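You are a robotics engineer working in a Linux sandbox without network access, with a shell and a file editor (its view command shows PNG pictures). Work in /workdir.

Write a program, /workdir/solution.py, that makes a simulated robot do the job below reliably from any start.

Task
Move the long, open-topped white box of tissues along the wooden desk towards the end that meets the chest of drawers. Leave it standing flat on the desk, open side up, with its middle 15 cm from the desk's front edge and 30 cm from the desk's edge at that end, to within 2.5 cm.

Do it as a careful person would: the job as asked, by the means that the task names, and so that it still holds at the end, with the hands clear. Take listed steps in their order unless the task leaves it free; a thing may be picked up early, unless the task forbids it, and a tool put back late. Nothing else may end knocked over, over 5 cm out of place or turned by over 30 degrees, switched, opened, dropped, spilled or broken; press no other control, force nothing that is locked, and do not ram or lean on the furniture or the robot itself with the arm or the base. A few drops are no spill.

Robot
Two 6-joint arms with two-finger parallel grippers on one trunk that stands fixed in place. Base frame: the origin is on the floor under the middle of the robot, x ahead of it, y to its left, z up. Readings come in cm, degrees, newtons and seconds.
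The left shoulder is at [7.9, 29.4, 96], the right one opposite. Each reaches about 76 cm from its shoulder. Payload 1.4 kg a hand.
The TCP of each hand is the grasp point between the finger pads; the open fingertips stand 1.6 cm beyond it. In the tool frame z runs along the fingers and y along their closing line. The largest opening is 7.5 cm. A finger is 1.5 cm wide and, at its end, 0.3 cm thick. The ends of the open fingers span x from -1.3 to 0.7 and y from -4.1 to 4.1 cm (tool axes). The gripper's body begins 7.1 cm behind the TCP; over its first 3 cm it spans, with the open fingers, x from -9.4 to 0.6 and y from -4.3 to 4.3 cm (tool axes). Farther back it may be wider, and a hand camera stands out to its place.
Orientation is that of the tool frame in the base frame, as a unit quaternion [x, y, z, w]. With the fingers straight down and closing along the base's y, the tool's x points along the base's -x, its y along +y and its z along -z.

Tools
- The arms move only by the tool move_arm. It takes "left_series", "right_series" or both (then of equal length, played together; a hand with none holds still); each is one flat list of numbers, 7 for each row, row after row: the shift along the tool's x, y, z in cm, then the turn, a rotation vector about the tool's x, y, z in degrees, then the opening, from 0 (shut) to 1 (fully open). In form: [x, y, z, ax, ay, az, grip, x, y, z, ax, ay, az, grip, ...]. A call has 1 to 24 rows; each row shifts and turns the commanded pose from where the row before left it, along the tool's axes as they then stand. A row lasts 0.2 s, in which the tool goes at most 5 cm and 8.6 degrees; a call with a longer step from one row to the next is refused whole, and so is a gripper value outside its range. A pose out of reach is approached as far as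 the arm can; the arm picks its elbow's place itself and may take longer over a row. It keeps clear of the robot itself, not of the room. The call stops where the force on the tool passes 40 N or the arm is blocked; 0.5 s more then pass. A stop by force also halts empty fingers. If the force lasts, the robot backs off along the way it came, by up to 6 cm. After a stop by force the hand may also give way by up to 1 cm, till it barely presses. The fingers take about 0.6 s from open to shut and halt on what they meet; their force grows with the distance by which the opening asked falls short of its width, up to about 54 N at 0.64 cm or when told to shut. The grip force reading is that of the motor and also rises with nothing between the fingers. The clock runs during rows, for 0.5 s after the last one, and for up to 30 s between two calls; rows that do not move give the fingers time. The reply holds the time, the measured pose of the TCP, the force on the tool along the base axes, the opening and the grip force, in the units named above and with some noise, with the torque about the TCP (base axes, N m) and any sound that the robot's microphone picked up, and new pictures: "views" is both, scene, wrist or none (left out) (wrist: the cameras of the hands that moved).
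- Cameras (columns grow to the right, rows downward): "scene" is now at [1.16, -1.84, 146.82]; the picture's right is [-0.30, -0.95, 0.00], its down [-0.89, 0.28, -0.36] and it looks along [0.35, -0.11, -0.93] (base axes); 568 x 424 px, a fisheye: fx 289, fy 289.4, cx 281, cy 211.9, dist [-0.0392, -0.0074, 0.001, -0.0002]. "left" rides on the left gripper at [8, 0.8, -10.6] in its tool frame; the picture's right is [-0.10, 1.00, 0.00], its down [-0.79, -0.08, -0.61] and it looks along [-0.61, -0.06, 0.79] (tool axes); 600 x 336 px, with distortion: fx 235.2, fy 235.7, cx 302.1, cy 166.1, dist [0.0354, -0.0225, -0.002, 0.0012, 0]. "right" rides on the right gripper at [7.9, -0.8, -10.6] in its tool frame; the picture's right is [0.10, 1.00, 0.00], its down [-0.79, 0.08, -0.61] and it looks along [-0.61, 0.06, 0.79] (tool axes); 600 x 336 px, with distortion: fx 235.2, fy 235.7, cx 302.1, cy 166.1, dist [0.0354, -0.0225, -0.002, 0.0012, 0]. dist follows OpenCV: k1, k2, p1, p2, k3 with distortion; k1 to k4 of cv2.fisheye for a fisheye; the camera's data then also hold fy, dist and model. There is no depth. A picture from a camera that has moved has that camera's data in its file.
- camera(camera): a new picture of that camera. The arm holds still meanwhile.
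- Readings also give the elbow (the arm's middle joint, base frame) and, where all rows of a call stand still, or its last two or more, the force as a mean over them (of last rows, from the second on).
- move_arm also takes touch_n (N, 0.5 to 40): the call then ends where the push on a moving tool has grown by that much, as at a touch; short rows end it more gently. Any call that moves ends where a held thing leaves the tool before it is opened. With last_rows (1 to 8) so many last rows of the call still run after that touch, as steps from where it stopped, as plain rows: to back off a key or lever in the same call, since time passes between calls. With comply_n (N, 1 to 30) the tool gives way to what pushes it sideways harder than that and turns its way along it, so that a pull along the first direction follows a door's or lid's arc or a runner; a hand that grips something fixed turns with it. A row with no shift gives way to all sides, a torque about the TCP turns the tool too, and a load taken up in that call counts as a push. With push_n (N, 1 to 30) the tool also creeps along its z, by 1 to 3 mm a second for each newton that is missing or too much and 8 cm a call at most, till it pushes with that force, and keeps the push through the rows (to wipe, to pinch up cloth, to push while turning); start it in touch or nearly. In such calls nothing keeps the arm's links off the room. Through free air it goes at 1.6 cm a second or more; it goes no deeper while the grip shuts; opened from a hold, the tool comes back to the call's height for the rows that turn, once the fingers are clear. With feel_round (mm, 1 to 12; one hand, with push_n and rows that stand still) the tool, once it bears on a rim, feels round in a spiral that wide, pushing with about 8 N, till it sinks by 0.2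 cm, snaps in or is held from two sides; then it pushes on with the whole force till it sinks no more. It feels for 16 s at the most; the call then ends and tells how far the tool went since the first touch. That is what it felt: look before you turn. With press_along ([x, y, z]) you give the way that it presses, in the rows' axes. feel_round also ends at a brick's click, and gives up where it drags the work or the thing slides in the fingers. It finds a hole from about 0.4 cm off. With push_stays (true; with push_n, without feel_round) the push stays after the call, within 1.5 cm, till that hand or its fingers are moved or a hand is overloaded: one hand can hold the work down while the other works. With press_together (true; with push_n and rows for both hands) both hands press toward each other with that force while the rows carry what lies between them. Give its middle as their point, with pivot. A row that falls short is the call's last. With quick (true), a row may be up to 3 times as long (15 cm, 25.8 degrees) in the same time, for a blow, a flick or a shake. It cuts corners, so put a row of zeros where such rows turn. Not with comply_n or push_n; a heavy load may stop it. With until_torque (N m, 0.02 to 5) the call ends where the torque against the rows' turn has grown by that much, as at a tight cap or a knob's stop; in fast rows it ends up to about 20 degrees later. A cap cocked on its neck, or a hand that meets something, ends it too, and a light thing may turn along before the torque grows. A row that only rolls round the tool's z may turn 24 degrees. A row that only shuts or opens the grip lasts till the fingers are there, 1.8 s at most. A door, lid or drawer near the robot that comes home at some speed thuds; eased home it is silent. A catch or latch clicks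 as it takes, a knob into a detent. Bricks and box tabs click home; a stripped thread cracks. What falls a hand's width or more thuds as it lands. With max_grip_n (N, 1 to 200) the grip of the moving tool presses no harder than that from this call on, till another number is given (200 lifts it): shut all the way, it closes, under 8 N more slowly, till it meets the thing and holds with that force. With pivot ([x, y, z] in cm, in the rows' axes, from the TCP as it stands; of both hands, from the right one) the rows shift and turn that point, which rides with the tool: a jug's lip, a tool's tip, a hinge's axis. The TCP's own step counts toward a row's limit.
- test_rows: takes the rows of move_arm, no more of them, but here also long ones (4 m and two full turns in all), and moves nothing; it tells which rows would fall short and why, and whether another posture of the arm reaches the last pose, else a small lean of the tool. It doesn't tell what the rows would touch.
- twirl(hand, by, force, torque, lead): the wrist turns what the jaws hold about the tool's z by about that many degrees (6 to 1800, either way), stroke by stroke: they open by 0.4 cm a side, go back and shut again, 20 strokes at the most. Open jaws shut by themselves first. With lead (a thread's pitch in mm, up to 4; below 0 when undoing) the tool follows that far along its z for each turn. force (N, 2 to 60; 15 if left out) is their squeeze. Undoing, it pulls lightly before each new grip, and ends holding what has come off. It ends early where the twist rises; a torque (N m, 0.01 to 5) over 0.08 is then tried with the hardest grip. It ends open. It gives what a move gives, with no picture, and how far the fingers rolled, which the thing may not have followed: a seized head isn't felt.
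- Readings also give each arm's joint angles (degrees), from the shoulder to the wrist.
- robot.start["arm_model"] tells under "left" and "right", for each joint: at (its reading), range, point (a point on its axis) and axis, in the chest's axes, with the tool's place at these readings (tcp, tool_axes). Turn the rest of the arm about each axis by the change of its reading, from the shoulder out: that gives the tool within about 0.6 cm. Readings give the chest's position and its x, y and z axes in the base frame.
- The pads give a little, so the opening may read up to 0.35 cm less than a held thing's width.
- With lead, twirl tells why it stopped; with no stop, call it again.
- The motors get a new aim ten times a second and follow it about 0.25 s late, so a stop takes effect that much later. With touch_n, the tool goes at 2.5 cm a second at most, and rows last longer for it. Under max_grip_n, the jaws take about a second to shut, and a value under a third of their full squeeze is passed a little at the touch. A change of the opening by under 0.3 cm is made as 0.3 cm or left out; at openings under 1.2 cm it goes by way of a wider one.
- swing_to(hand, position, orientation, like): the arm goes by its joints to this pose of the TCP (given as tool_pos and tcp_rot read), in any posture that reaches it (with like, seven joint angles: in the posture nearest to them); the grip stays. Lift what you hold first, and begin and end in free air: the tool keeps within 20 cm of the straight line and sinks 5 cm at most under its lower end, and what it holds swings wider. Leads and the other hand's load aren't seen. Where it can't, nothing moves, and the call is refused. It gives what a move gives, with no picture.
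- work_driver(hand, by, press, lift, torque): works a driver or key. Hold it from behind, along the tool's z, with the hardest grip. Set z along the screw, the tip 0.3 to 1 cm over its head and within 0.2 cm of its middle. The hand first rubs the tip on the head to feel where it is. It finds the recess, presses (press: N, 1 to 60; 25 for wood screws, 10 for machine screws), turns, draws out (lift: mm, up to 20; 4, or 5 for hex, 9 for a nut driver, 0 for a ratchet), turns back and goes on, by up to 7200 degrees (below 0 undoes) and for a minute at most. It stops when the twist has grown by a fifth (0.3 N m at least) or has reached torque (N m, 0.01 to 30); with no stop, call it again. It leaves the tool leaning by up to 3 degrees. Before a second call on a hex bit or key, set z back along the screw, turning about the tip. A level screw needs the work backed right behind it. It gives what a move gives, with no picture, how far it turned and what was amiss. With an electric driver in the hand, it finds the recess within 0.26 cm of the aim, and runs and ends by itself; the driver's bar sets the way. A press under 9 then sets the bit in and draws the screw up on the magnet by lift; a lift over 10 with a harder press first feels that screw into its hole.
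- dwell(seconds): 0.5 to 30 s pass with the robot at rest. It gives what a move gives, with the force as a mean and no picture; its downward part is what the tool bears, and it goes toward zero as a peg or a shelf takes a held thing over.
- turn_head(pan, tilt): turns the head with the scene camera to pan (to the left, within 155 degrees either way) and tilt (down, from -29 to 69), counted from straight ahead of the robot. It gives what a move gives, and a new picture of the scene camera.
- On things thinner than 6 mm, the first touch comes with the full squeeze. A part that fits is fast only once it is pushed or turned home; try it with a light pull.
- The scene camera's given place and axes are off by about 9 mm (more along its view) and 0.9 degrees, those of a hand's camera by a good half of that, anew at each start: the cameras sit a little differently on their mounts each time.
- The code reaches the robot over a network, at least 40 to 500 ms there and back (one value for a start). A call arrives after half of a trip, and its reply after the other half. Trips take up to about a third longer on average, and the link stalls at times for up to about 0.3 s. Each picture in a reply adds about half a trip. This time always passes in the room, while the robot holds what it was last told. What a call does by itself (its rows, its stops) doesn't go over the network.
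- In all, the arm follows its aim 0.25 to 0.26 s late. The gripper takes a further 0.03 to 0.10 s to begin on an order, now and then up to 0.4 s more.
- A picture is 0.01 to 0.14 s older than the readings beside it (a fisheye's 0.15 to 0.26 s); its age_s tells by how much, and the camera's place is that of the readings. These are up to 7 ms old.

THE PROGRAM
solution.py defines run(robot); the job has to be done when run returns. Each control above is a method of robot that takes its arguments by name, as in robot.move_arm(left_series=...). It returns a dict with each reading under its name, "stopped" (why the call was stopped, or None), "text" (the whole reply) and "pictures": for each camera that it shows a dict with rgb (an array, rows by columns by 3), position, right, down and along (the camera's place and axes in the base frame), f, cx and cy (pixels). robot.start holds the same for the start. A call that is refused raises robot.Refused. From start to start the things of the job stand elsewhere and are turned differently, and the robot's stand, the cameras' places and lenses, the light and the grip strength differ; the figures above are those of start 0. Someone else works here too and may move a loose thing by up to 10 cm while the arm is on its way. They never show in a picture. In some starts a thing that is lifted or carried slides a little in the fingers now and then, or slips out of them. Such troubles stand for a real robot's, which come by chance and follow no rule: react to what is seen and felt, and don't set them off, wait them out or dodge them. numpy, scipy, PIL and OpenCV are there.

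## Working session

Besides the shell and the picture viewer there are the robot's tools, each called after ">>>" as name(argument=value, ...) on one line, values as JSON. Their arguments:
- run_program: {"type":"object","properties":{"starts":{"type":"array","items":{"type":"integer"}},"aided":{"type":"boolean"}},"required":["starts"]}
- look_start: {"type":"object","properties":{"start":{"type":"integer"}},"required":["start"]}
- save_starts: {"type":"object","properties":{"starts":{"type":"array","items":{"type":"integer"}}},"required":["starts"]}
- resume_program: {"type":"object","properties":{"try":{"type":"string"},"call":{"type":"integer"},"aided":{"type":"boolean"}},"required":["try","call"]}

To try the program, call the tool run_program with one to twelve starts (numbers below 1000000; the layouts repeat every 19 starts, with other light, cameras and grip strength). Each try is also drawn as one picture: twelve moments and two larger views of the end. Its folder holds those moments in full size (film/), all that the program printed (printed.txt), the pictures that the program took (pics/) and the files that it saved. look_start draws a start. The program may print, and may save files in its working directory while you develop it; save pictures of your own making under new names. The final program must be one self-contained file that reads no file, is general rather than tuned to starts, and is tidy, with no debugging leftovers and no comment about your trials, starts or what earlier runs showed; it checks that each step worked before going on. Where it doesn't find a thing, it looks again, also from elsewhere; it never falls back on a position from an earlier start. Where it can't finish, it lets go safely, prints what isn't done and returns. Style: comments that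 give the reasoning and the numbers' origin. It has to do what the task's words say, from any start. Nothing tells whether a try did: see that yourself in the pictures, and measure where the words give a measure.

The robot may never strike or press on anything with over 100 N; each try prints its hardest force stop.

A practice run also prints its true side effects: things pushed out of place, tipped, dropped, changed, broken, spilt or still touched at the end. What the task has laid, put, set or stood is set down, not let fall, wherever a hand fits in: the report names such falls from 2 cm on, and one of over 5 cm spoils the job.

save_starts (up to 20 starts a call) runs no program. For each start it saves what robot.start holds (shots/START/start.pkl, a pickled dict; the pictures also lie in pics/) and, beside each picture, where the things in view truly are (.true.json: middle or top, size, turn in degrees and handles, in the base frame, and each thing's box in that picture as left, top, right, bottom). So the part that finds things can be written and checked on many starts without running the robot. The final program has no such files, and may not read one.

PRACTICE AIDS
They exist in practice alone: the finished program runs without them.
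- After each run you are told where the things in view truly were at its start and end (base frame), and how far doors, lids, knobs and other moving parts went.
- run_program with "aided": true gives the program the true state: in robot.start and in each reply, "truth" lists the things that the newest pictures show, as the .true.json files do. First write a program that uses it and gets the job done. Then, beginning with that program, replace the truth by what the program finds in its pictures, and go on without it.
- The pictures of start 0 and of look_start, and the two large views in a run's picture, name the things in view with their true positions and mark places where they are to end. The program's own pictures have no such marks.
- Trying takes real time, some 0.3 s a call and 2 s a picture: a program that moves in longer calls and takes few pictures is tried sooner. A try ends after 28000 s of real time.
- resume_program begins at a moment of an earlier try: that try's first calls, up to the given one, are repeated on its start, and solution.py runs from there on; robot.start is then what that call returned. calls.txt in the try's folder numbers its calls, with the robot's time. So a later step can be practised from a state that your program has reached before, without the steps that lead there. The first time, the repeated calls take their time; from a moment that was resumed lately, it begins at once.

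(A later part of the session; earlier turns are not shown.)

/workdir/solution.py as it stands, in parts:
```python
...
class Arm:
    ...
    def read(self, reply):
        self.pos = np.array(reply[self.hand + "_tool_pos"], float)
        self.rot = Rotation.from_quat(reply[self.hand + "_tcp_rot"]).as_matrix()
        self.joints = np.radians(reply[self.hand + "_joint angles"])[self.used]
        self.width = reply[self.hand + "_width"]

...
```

>>> run_program(starts=[126,127,128,129,130,131,132,4007,51234,270001,613579,908172])

```text
start 126: the program ran to its end; ended at 57 s after 31 calls; force stops 0; side effects: none; picture: runs/012_start126/film.png
truly, at the start (base frame, cm): tissue box middle [58.2, -10.4, 78.6], turned -90.0 degrees; desk front strip top [49.5, -45.0, 75.0], turned -90.0 degrees; pencil drawer middle [56.2, 26.5, 64.4], slid to 0.0 (shut 0.0, open 31.2)
truly, at the end (base frame, cm): tissue box middle [50.6, 21.5, 78.6], turned -92.0 degrees; desk front strip top [49.5, -45.0, 75.0], turned -90.0 degrees
truly, parts that move: pencil drawer slides from 0 (shut) to 312 (open) mm: 0 at the start, 0 to 0 on the way, 0 at the end; cable drawer slides from 0 (shut) to 312 (open) mm: 0 at the start, 0 to 0 on the way, 0 at the end; hard case clasp turns from 0 (shut) to 100 (open) degrees: 0 at the start, 0 to 0 on the way, 0 at the end; front tripod leg turns from 0 (shut) to 55 (open) degrees: -0 at the start, -0 to -0 on the way, -0 at the end; lower tripod leg turns from 0 (shut) to 55 (open) degrees: -0 at the start, -0 to -0 on the way, -0 at the end; rear tripod leg turns from 0 (shut) to 55 (open) degrees: -0 at the start, -0 to -0 on the way, -0 at the end
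The box's middle is 22.8 cm from the front edge and 62.5 cm from the end.
The box has been moved.
The box's middle is 13.6 cm from the front edge and 60.3 cm from the end.
The box's middle is 14.7 cm from the front edge and 29.0 cm from the end.
Done: the box is in its place, the hands are clear.

start 127: the program ran to its end; ended at 85 s after 48 calls; force stops 0; side effects: none; picture: runs/012_start127/film.png
truly, at the start (base frame, cm): tissue box middle [44.0, -23.0, 78.6], turned -90.0 degrees; desk front strip top [49.5, -50.0, 75.0], turned -90.0 degrees
truly, at the end (base frame, cm): tissue box middle [51.0, 15.6, 78.6], turned -90.0 degrees; desk front strip top [49.5, -50.0, 75.0], turned -90.0 degrees
truly, parts that move: cable drawer slides from 0 (shut) to 312 (open) mm: 0 at the start, 0 to 0 on the way, 0 at the end; front tripod leg turns from 0 (shut) to 55 (open) degrees: -0 at the start, -0 to -0 on the way, -0 at the end; lower tripod leg turns from 0 (shut) to 55 (open) degrees: -0 at the start, -0 to -0 on the way, -0 at the end; rear tripod leg turns from 0 (shut) to 55 (open) degrees: -0 at the start, -0 to -0 on the way, -0 at the end; pencil drawer slides from 0 (shut) to 312 (open) mm: 0 at the start, 0 to 0 on the way, 0 at the end
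The box's middle is 8.2 cm from the front edge and 67.9 cm from the end.
The box has been moved.
The box's middle is 12.1 cm from the front edge and 64.2 cm from the end.
The box's middle is 14.4 cm from the front edge and 39.9 cm from the end.
The box's middle is 15.1 cm from the front edge and 29.6 cm from the end.
Done: the box is in its place, the hands are clear.

start 128: the program ran to its end; ended at 123 s after 74 calls; force stops 0; side effects: none; picture: runs/012_start128/film.png
truly, at the start (base frame, cm): tissue box middle [55.1, -27.9, 78.6], turned -90.0 degrees; desk front strip top [49.5, -50.0, 75.0], turned -90.0 degrees; pencil drawer middle [56.2, 21.5, 64.4], slid to 0.0 (shut 0.0, open 31.2); left drawstring middle [75.1, 2.5, 78.2]; front tripod leg middle [76.5, -0.1, 76.9], turned to -0.0 degrees (shut 0.0, open 55.0)
truly, at the end (base frame, cm): tissue box middle [50.3, 14.6, 78.6], turned -94.0 degrees; desk front strip top [49.5, -50.0, 75.0], turned -90.0 degrees
truly, parts that move: pencil drawer slides from 0 (shut) to 312 (open) mm: 0 at the start, 0 to 0 on the way, 0 at the end; front tripod leg turns from 0 (shut) to 55 (open) degrees: -0 at the start, -0 to -0 on the way, -0 at the end; cable drawer slides from 0 (shut) to 312 (open) mm: 0 at the start, 0 to 0 on the way, 0 at the end; top desk drawer slides from 0 (shut) to 343 (open) mm: 0 at the start, 0 to 0 on the way, 0 at the end; lower tripod leg turns from 0 (shut) to 55 (open) degrees: -0 at the start, -0 to -0 on the way, -0 at the end; hard case clasp turns from 0 (shut) to 100 (open) degrees: 0 at the start, 0 to 0 on the way, 0 at the end; rear tripod leg turns from 0 (shut) to 55 (open) degrees: -0 at the start, -0 to -0 on the way,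 -0 at the end
The box's middle is 19.4 cm from the front edge and 72.6 cm from the end.
The box has been moved.
The box's middle is 10.5 cm from the front edge and 71.1 cm from the end.
The box's middle is 13.7 cm from the front edge and 30.5 cm from the end.
The fingers have closed on nothing.
The box's middle is 14.0 cm from the front edge and 31.0 cm from the end.
The box's middle is 14.3 cm from the front edge and 30.4 cm from the end.
Done: the box is in its place, the hands are clear.

start 129: the program ran to its end; ended at 69 s after 39 calls; force stops 0; side effects: none; picture: runs/012_start129/film.png
truly, at the start (base frame, cm): tissue box middle [42.5, -15.0, 78.6], turned -90.0 degrees; desk front strip top [44.5, -45.0, 75.0], turned -90.0 degrees; pencil drawer middle [51.2, 26.5, 64.4], slid to 0.0 (shut 0.0, open 31.2); left drawstring middle [70.1, 7.5, 78.2]; plug charger middle [66.2, -55.0, 76.2], turned -86.0 degrees; front tripod leg middle [71.5, 4.8, 76.9], turned to -0.0 degrees (shut 0.0, open 55.0); right drawstring middle [70.7, 0.4, 78.4]; hard case clasp middle [73.9, 3.8, 82.7], turned to 0.0 degrees (shut 0.0, open 100.0); lower tripod leg middle [72.0, 4.8, 75.6], turned to -0.0 degrees (shut 0.0, open 55.0); plug of reel number fifteen middle [63.8, -68.6, 77.2], turned 6.0 degrees; rear tripod leg middle [72.9, 4.7, 76.7], turned to -0.0 degrees (shut 0.0, open 55.0); folded mini tripod middle [72.0, -0.9, 76.3], turned -96.0 degrees; top desk drawer middle [52.3, -65.0, 59.9], slid to 0.0 (shut 0.0, open 34.3); cable drawer middle [51.2, -18.7, 64.4], slid to 0.0 (shut 0.0, open 31.2)
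truly, at the end (base frame, cm): tissue box middle [46.2, 19.9, 78.6], turned -90.0 degrees; desk front strip top [44.5, -45.0, 75.0], turned -90.0 degrees
truly, parts that move: pencil drawer slides from 0 (shut) to 312 (open) mm: 0 at the start, 0 to 0 on the way, 0 at the end; front tripod leg turns from 0 (shut) to 55 (open) degrees: -0 at the start, -0 to -0 on the way, -0 at the end; hard case clasp turns from 0 (shut) to 100 (open) degrees: 0 at the start, 0 to 0 on the way, 0 at the end; lower tripod leg turns from 0 (shut) to 55 (open) degrees: -0 at the start, -0 to -0 on the way, -0 at the end; rear tripod leg turns from 0 (shut) to 55 (open) degrees: -0 at the start, -0 to -0 on the way, -0 at the end; top desk drawer slides from 0 (shut) to 343 (open) mm: 0 at the start, 0 to 0 on the way, 0 at the end; cable drawer slides from 0 (shut) to 312 (open) mm: 0 at the start, 0 to 0 on the way, 0 at the end
The box's middle is 11.7 cm from the front edge and 64.3 cm from the end.
The box's middle is 14.7 cm from the front edge and 36.1 cm from the end.
The box's middle is 15.2 cm from the front edge and 30.0 cm from the end.
Done: the box is in its place, the hands are clear.

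start 130: the program ran to its end; ended at 72 s after 39 calls; force stops 0; side effects: none; picture: runs/012_start130/film.png
truly, at the start (base frame, cm): tissue box middle [61.8, -21.9, 78.6], turned -90.0 degrees; desk front strip top [54.5, -40.0, 75.0], turned -90.0 degrees; pencil drawer middle [61.2, 31.5, 64.4], slid to 0.0 (shut 0.0, open 31.2)
truly, at the end (base frame, cm): tissue box middle [55.2, 25.3, 78.6], turned -95.0 degrees; desk front strip top [54.5, -40.0, 75.0], turned -90.0 degrees
truly, parts that move: pencil drawer slides from 0 (shut) to 312 (open) mm: 0 at the start, 0 to 0 on the way, 0 at the end; cable drawer slides from 0 (shut) to 312 (open) mm: 0 at the start, 0 to 0 on the way, 0 at the end; top desk drawer slides from 0 (shut) to 343 (open) mm: 0 at the start, 0 to 0 on the way, 0 at the end; kettle switch turns from 0 (shut) to 14 (open) degrees: 0 at the start, 0 to 0 on the way, 0 at the end; drum of reel number fifteen turns from 0 (shut) to 360 (open) degrees: -29 at the start, -29 to -29 on the way, -29 at the end; front tripod leg turns from 0 (shut) to 55 (open) degrees: -0 at the start, -0 to -0 on the way, -0 at the end; hard case clasp turns from 0 (shut) to 100 (open) degrees: 0 at the start, 0 to 0 on the way, 0 at the end; lower tripod leg turns from 0 (shut) to 55 (open) degrees: -0 at the start, -0 to -0 on the way, -0 at the end
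The box's middle is 21.0 cm from the front edge and 76.5 cm from the end.
The box's middle is 17.4 cm from the front edge and 48.7 cm from the end.
The box's middle is 14.2 cm from the front edge and 29.7 cm from the end.
Done: the box is in its place, the hands are clear.

start 131: the program ran to its end; ended at 76 s after 38 calls; force stops 0; side effects: none; picture: runs/012_start131/film.png
truly, at the start (base frame, cm): tissue box middle [52.5, -29.0, 78.6], turned -90.0 degrees; desk front strip top [49.5, -45.0, 75.0], turned -90.0 degrees; top desk drawer middle [57.3, -65.0, 59.9], slid to 0.0 (shut 0.0, open 34.3); plug charger middle [71.2, -55.0, 76.2], turned -86.0 degrees; plug of reel number fifteen middle [68.8, -68.6, 77.2], turned 6.0 degrees
truly, at the end (base frame, cm): tissue box middle [50.8, 20.5, 78.6], turned -91.0 degrees; desk front strip top [49.5, -45.0, 75.0], turned -90.0 degrees
truly, parts that move: top desk drawer slides from 0 (shut) to 343 (open) mm: 0 at the start, 0 to 0 on the way, 0 at the end; cable drawer slides from 0 (shut) to 312 (open) mm: 0 at the start, 0 to 0 on the way, 0 at the end; kettle switch turns from 0 (shut) to 14 (open) degrees: 0 at the start, 0 to 0 on the way, 0 at the end; front tripod leg turns from 0 (shut) to 55 (open) degrees: -0 at the start, -0 to -0 on the way, -0 at the end; lower tripod leg turns from 0 (shut) to 55 (open) degrees: -0 at the start, -0 to -0 on the way, -0 at the end; hard case clasp turns from 0 (shut) to 100 (open) degrees: 0 at the start, 0 to 0 on the way, 0 at the end; rear tripod leg turns from 0 (shut) to 55 (open) degrees: -0 at the start, -0 to -0 on the way, -0 at the end; pencil drawer slides from 0 (shut) to 312 (open) mm: 0 at the start, 0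 to 0 on the way, 0 at the end
The box's middle is 16.8 cm from the front edge and 78.6 cm from the end.
The box's middle is 15.6 cm from the front edge and 49.7 cm from the end.
The box's middle is 15.0 cm from the front edge and 29.3 cm from the end.
Done: the box is in its place, the hands are clear.

start 132: the program ran to its end; ended at 95 s after 44 calls; force stops 0; side effects: none; picture: runs/012_start132/film.png
truly, at the start (base frame, cm): tissue box middle [50.4, -21.6, 78.6], turned -90.0 degrees; desk front strip top [44.5, -40.0, 75.0], turned -90.0 degrees; plug of reel number fifteen middle [63.8, -63.6, 77.2], turned 6.0 degrees; plug charger middle [66.2, -50.0, 76.2], turned -86.0 degrees; top desk drawer middle [52.3, -60.0, 59.9], slid to 0.0 (shut 0.0, open 34.3); pencil drawer middle [51.2, 31.5, 64.4], slid to 0.0 (shut 0.0, open 31.2); left drawstring middle [70.1, 12.5, 78.2]
truly, at the end (base frame, cm): tissue box middle [46.0, 26.1, 78.6], turned -90.0 degrees; desk front strip top [44.5, -40.0, 75.0], turned -90.0 degrees
truly, parts that move: top desk drawer slides from 0 (shut) to 343 (open) mm: 0 at the start, 0 to 0 on the way, 0 at the end; pencil drawer slides from 0 (shut) to 312 (open) mm: 0 at the start, 0 to 0 on the way, 0 at the end; cable drawer slides from 0 (shut) to 312 (open) mm: 0 at the start, 0 to 0 on the way, 0 at the end; kettle switch turns from 0 (shut) to 14 (open) degrees: 0 at the start, 0 to 0 on the way, 0 at the end; front tripod leg turns from 0 (shut) to 55 (open) degrees: -0 at the start, -0 to -0 on the way, -0 at the end; lower tripod leg turns from 0 (shut) to 55 (open) degrees: -0 at the start, -0 to -0 on the way, -0 at the end; rear tripod leg turns from 0 (shut) to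 55 (open) degrees: -0 at the start, -0 to -0 on the way, -0 at the end
The box's middle is 19.6 cm from the front edge and 77.1 cm from the end.
The box's middle is 17.2 cm from the front edge and 48.4 cm from the end.
The box's middle is 14.8 cm from the front edge and 29.0 cm from the end.
Done: the box is in its place, the hands are clear.

start 4007: the program ran to its end; ended at 106 s after 48 calls; force stops 0; side effects: none; picture: runs/012_start4007/film.png
truly, at the start (base frame, cm): tissue box middle [52.5, -29.0, 78.6], turned -90.0 degrees; desk front strip top [49.5, -45.0, 75.0], turned -90.0 degrees; plug charger middle [71.2, -55.0, 76.2], turned -86.0 degrees; plug of reel number fifteen middle [68.8, -68.6, 77.2], turned 6.0 degrees
truly, at the end (base frame, cm): tissue box middle [51.1, 20.7, 78.6], turned -91.0 degrees; desk front strip top [49.5, -45.0, 75.0], turned -90.0 degrees
truly, parts that move: cable drawer slides from 0 (shut) to 312 (open) mm: 0 at the start, 0 to 0 on the way, 0 at the end; top desk drawer slides from 0 (shut) to 343 (open) mm: 0 at the start, 0 to 0 on the way, 0 at the end; kettle switch turns from 0 (shut) to 14 (open) degrees: 0 at the start, 0 to 0 on the way, 0 at the end; front tripod leg turns from 0 (shut) to 55 (open) degrees: -0 at the start, -0 to -0 on the way, -0 at the end; lower tripod leg turns from 0 (shut) to 55 (open) degrees: -0 at the start, -0 to -0 on the way, -0 at the end; hard case clasp turns from 0 (shut) to 100 (open) degrees: 0 at the start, 0 to 0 on the way, 0 at the end; rear tripod leg turns from 0 (shut) to 55 (open) degrees: -0 at the start, -0 to -0 on the way, -0 at the end; pencil drawer slides from 0 (shut) to 312 (open) mm: 0 at the start, 0 to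 0 on the way, 0 at the end
The box's middle is 17.0 cm from the front edge and 79.3 cm from the end.
The box's middle is 15.6 cm from the front edge and 44.2 cm from the end.
The box has been moved.
The box's middle is 20.3 cm from the front edge and 46.8 cm from the end.
The box's middle is 15.1 cm from the front edge and 29.3 cm from the end.
Done: the box is in its place, the hands are clear.

start 51234: the program ran to its end; ended at 64 s after 36 calls; force stops 0; side effects: none; picture: runs/012_start51234/film.png
truly, at the start (base frame, cm): tissue box middle [53.0, -6.1, 78.6], turned -90.0 degrees; desk front strip top [44.5, -40.0, 75.0], turned -90.0 degrees; pencil drawer middle [51.2, 31.5, 64.4], slid to 0.0 (shut 0.0, open 31.2); plug charger middle [66.2, -50.0, 76.2], turned -86.0 degrees; plug of reel number fifteen middle [63.8, -63.6, 77.2], turned 6.0 degrees; top desk drawer middle [52.3, -60.0, 59.9], slid to 0.0 (shut 0.0, open 34.3); left drawstring middle [70.1, 12.5, 78.2]; front tripod leg middle [71.5, 9.8, 76.9], turned to -0.0 degrees (shut 0.0, open 55.0); right drawstring middle [70.7, 5.4, 78.4]; hard case clasp middle [73.9, 8.8, 82.7], turned to 0.0 degrees (shut 0.0, open 100.0); lower tripod leg middle [72.0, 9.8, 75.6], turned to -0.0 degrees (shut 0.0, open 55.0); rear tripod leg middle [72.9, 9.7, 76.7], turned to -0.0 degrees (shut 0.0, open 55.0); folded mini tripod middle [72.0, 4.1, 76.3], turned -96.0 degrees; cable drawer middle [51.2, -13.7, 64.4], slid to 0.0 (shut 0.0, open 31.2)
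truly, at the end (base frame, cm): tissue box middle [46.0, 25.6, 78.6], turned -89.0 degrees; desk front strip top [44.5, -40.0, 75.0], turned -90.0 degrees
truly, parts that move: pencil drawer slides from 0 (shut) to 312 (open) mm: 0 at the start, 0 to 0 on the way, 0 at the end; top desk drawer slides from 0 (shut) to 343 (open) mm: 0 at the start, 0 to 0 on the way, 0 at the end; front tripod leg turns from 0 (shut) to 55 (open) degrees: -0 at the start, -0 to -0 on the way, -0 at the end; hard case clasp turns from 0 (shut) to 100 (open) degrees: 0 at the start, 0 to 0 on the way, 0 at the end; lower tripod leg turns from 0 (shut) to 55 (open) degrees: -0 at the start, -0 to -0 on the way, -0 at the end; rear tripod leg turns from 0 (shut) to 55 (open) degrees: -0 at the start, -0 to -0 on the way, -0 at the end; cable drawer slides from 0 (shut) to 312 (open) mm: 0 at the start, 0 to 0 on the way, 0 at the end
The box's middle is 22.4 cm from the front edge and 61.4 cm from the end.
The box has been moved.
The box's middle is 19.5 cm from the front edge and 54.3 cm from the end.
The box's middle is 14.8 cm from the front edge and 29.3 cm from the end.
Done: the box is in its place, the hands are clear.

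start 270001: the program ran to its end; ended at 99 s after 59 calls; force stops 0; side effects: none; picture: runs/012_start270001/film.png
truly, at the start (base frame, cm): tissue box middle [61.5, -30.9, 78.6], turned -90.0 degrees; desk front strip top [54.5, -45.0, 75.0], turned -90.0 degrees
truly, at the end (base frame, cm): tissue box middle [55.7, 20.9, 78.6], turned -90.0 degrees; desk front strip top [54.5, -45.0, 75.0], turned -90.0 degrees
truly, parts that move: cable drawer slides from 0 (shut) to 312 (open) mm: 0 at the start, 0 to 0 on the way, 0 at the end; top desk drawer slides from 0 (shut) to 343 (open) mm: 0 at the start, 0 to 0 on the way, 0 at the end; kettle switch turns from 0 (shut) to 14 (open) degrees: 0 at the start, 0 to 0 on the way, 0 at the end; middle desk drawer slides from 0 (shut) to 343 (open) mm: 0 at the start, 0 to 0 on the way, 0 at the end; front tripod leg turns from 0 (shut) to 55 (open) degrees: -0 at the start, -0 to -0 on the way, -0 at the end; lower tripod leg turns from 0 (shut) to 55 (open) degrees: -0 at the start, -0 to -0 on the way, -0 at the end; hard case clasp turns from 0 (shut) to 100 (open) degrees: 0 at the start, 0 to 0 on the way, 0 at the end; rear tripod leg turns from 0 (shut) to 55 (open) degrees: -0 at the start, -0 to -0 on the way, -0 at the end
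The box's middle is 20.9 cm from the front edge and 82.0 cm from the end.
The box has been moved.
The box's middle is 18.9 cm from the front edge and 89.1 cm from the end.
The box's middle is 15.8 cm from the front edge and 41.7 cm from the end.
The box's middle is 14.8 cm from the front edge and 29.3 cm from the end.
Done: the box is in its place, the hands are clear.

start 613579: the program ran to its end; ended at 81 s after 39 calls; force stops 0; side effects: none; picture: runs/012_start613579/film.png
truly, at the start (base frame, cm): tissue box middle [58.2, -10.4, 78.6], turned -90.0 degrees; desk front strip top [49.5, -45.0, 75.0], turned -90.0 degrees
truly, at the end (base frame, cm): tissue box middle [50.7, 20.3, 78.6], turned -92.0 degrees; desk front strip top [49.5, -45.0, 75.0], turned -90.0 degrees
truly, parts that move: cable drawer slides from 0 (shut) to 312 (open) mm: 0 at the start, 0 to 0 on the way, 0 at the end; front tripod leg turns from 0 (shut) to 55 (open) degrees: -0 at the start, -0 to -0 on the way, -0 at the end; lower tripod leg turns from 0 (shut) to 55 (open) degrees: -0 at the start, -0 to -0 on the way, -0 at the end; rear tripod leg turns from 0 (shut) to 55 (open) degrees: -0 at the start, -0 to -0 on the way, -0 at the end; drum of reel number fifteen turns from 0 (shut) to 360 (open) degrees: -29 at the start, -29 to -29 on the way, -29 at the end; pencil drawer slides from 0 (shut) to 312 (open) mm: 0 at the start, 0 to 0 on the way, 0 at the end
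The box's middle is 23.0 cm from the front edge and 61.1 cm from the end.
The box's middle is 18.3 cm from the front edge and 42.0 cm from the end.
The box's middle is 14.7 cm from the front edge and 29.5 cm from the end.
Done: the box is in its place, the hands are clear.

start 908172: the program ran to its end; ended at 47 s after 24 calls; force stops 0; side effects: none; picture: runs/012_start908172/film.png
truly, at the start (base frame, cm): tissue box middle [53.0, -6.1, 78.6], turned -90.0 degrees; desk front strip top [44.5, -40.0, 75.0], turned -90.0 degrees; pencil drawer middle [51.2, 31.5, 64.4], slid to 0.0 (shut 0.0, open 31.2); left drawstring middle [70.1, 12.5, 78.2]; front tripod leg middle [71.5, 9.8, 76.9], turned to -0.0 degrees (shut 0.0, open 55.0); lower tripod leg middle [72.0, 9.8, 75.6], turned to -0.0 degrees (shut 0.0, open 55.0); right drawstring middle [70.7, 5.4, 78.4]; rear tripod leg middle [72.9, 9.7, 76.7], turned to -0.0 degrees (shut 0.0, open 55.0); plug charger middle [66.2, -50.0, 76.2], turned -86.0 degrees; folded mini tripod middle [72.0, 4.1, 76.3], turned -96.0 degrees
truly, at the end (base frame, cm): tissue box middle [46.0, 25.3, 78.6], turned -90.0 degrees; desk front strip top [44.5, -40.0, 75.0], turned -90.0 degrees
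truly, parts that move: pencil drawer slides from 0 (shut) to 312 (open) mm: 0 at the start, 0 to 0 on the way, 0 at the end; front tripod leg turns from 0 (shut) to 55 (open) degrees: -0 at the start, -0 to -0 on the way, -0 at the end; lower tripod leg turns from 0 (shut) to 55 (open) degrees: -0 at the start, -0 to -0 on the way, -0 at the end; rear tripod leg turns from 0 (shut) to 55 (open) degrees: -0 at the start, -0 to -0 on the way, -0 at the end; cable drawer slides from 0 (shut) to 312 (open) mm: 0 at the start, 0 to 0 on the way, 0 at the end
The box's middle is 22.4 cm from the front edge and 61.4 cm from the end.
The box's middle is 14.5 cm from the front edge and 29.6 cm from the end.
Done: the box is in its place, the hands are clear.
```

View /workdir/runs/011_start125/film.png

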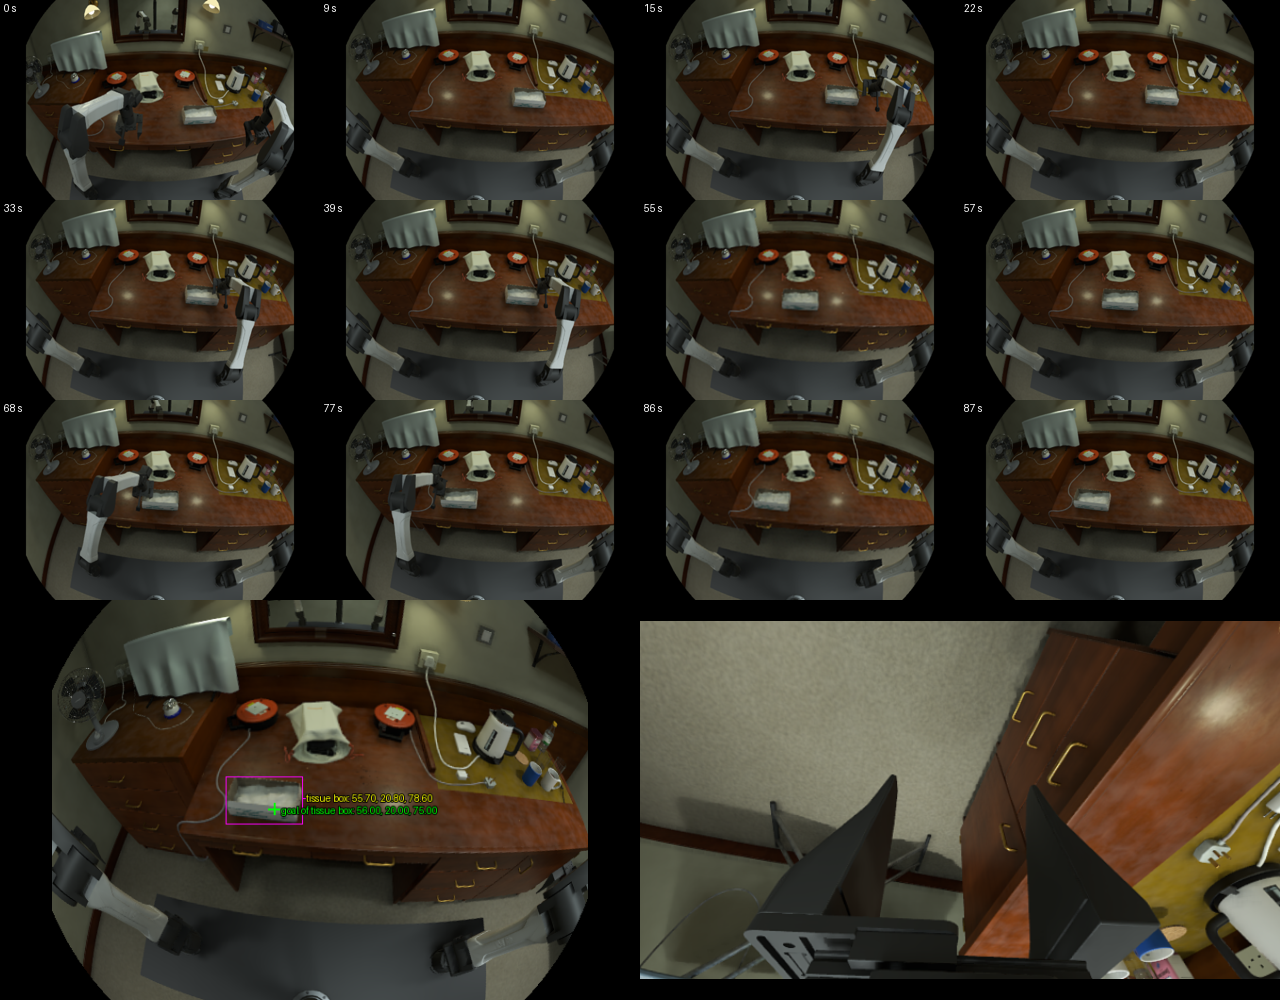

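```bash
cd /workdir && md5sum solution.py && wc -l solution.py && python3 -c "import ast;ast.parse(open('solution.py').read());print('parses')" && grep -nE "open\(|pickle|imread|imwrite|np\.load|np\.save|truth|start [0-9]|trial|debug|DEBUG" solution.py; echo "grep rc=$?"; sed -n 1,60p solution.py
```

```text
1733edb6d3e866cb033bb58d97e4da6a  solution.py
704 solution.py
parses
grep rc=1
"""Slide the open box of tissues along the desk to its place near the chest of drawers.

The box is wider than the gripper opens, so a hand pinches one of its card walls and slides
it; the desk bears it all the way. The head camera measures the box against the desk's two
edges in one picture, with the box's own size as the ruler, so that the camera's mounting
error cancels. The hand's own camera guides the fingers onto the wall.

Lengths are in cm, angles in radians unless said otherwise. A box pose is (x, y, heading of
the long side).
"""
import itertools

import cv2
import numpy as np
from scipy.spatial.transform import Rotation

# The task's measures, to the middle of the box.
FROM_FRONT, FROM_END, TOLERANCE = 15.0, 30.0, 2.5
# Good enough as seen; the rest of the tolerance is left for the error of seeing.
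CLOSE_ENOUGH = 1.2

# The furniture and the box as they are made. The box's top flaps stand up, the long ones
# leaning in and the short ones out, so its foot and its rim differ (half length, half width).
DESK_Z = 75.0
BOX_HEIGHT = 7.2
BOX_FOOT, BOX_RIM = np.array([11.3, 5.9]), np.array([11.6, 5.4])
# The desk's front edge is rounded off: it juts out this far beyond its lit top.
EDGE_ROUNDING = 0.4
# In a blurred picture white card bleeds into dark wood: its edge shows half a pixel outside.
BLEED_PX = 0.5

# The TCP goes this far below the rim: the pads then lie on the card, and the fingertips
# end about level with the tissues, 3 cm down.
PINCH_DEPTH = 1.4
# The wall keeps the pads some 0.3 cm apart. Asking for 0.1 cm, not for "shut", spares it the
# full squeeze at the first touch; 12 N is ample to slide a box of some 200 g.
PINCH_OPENING, PINCH_FORCE, FULL_OPENING = 0.1, 12.0, 7.5

# No hand gets farther ahead than this: the shoulder's 8 cm and 76 cm of arm, slanting down.
FARTHEST = 80.0

# Head poses (pan, tilt in degrees): the first shows both the desk's end and the box's side of it.
HEAD_POSES = [(5, 52), (25, 56), (-20, 56), (5, 40), (-40, 50), (5, 66)]
# How far a fit may raise (cm) and tilt the box. The head camera's 9 mm and 0.9 degrees, at 60 cm,
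# show as a rise of up to 2 cm; a hand's pose is off by some mm and 2 to 6 degrees. A partly
# hidden box tells neither, and is fitted flat on the desk.
HEAD_ERROR, HAND_ERROR, FLAT = (2.0, 0.001), (0.7, 0.06), (0.01, 0.001)
# Someone may move the box by 10 cm, so it is sought that far, and a little more, from its place.
MOVED_AT_MOST = 12.0
# Two slides do the job; the other rounds are for a box that was moved, missed or lost.
ROUNDS = 8


def rotmat(vector):
    return Rotation.from_rotvec(vector).as_matrix()


def rotvec(matrix):
    return Rotation.from_matrix(matrix).as_rotvec()
```

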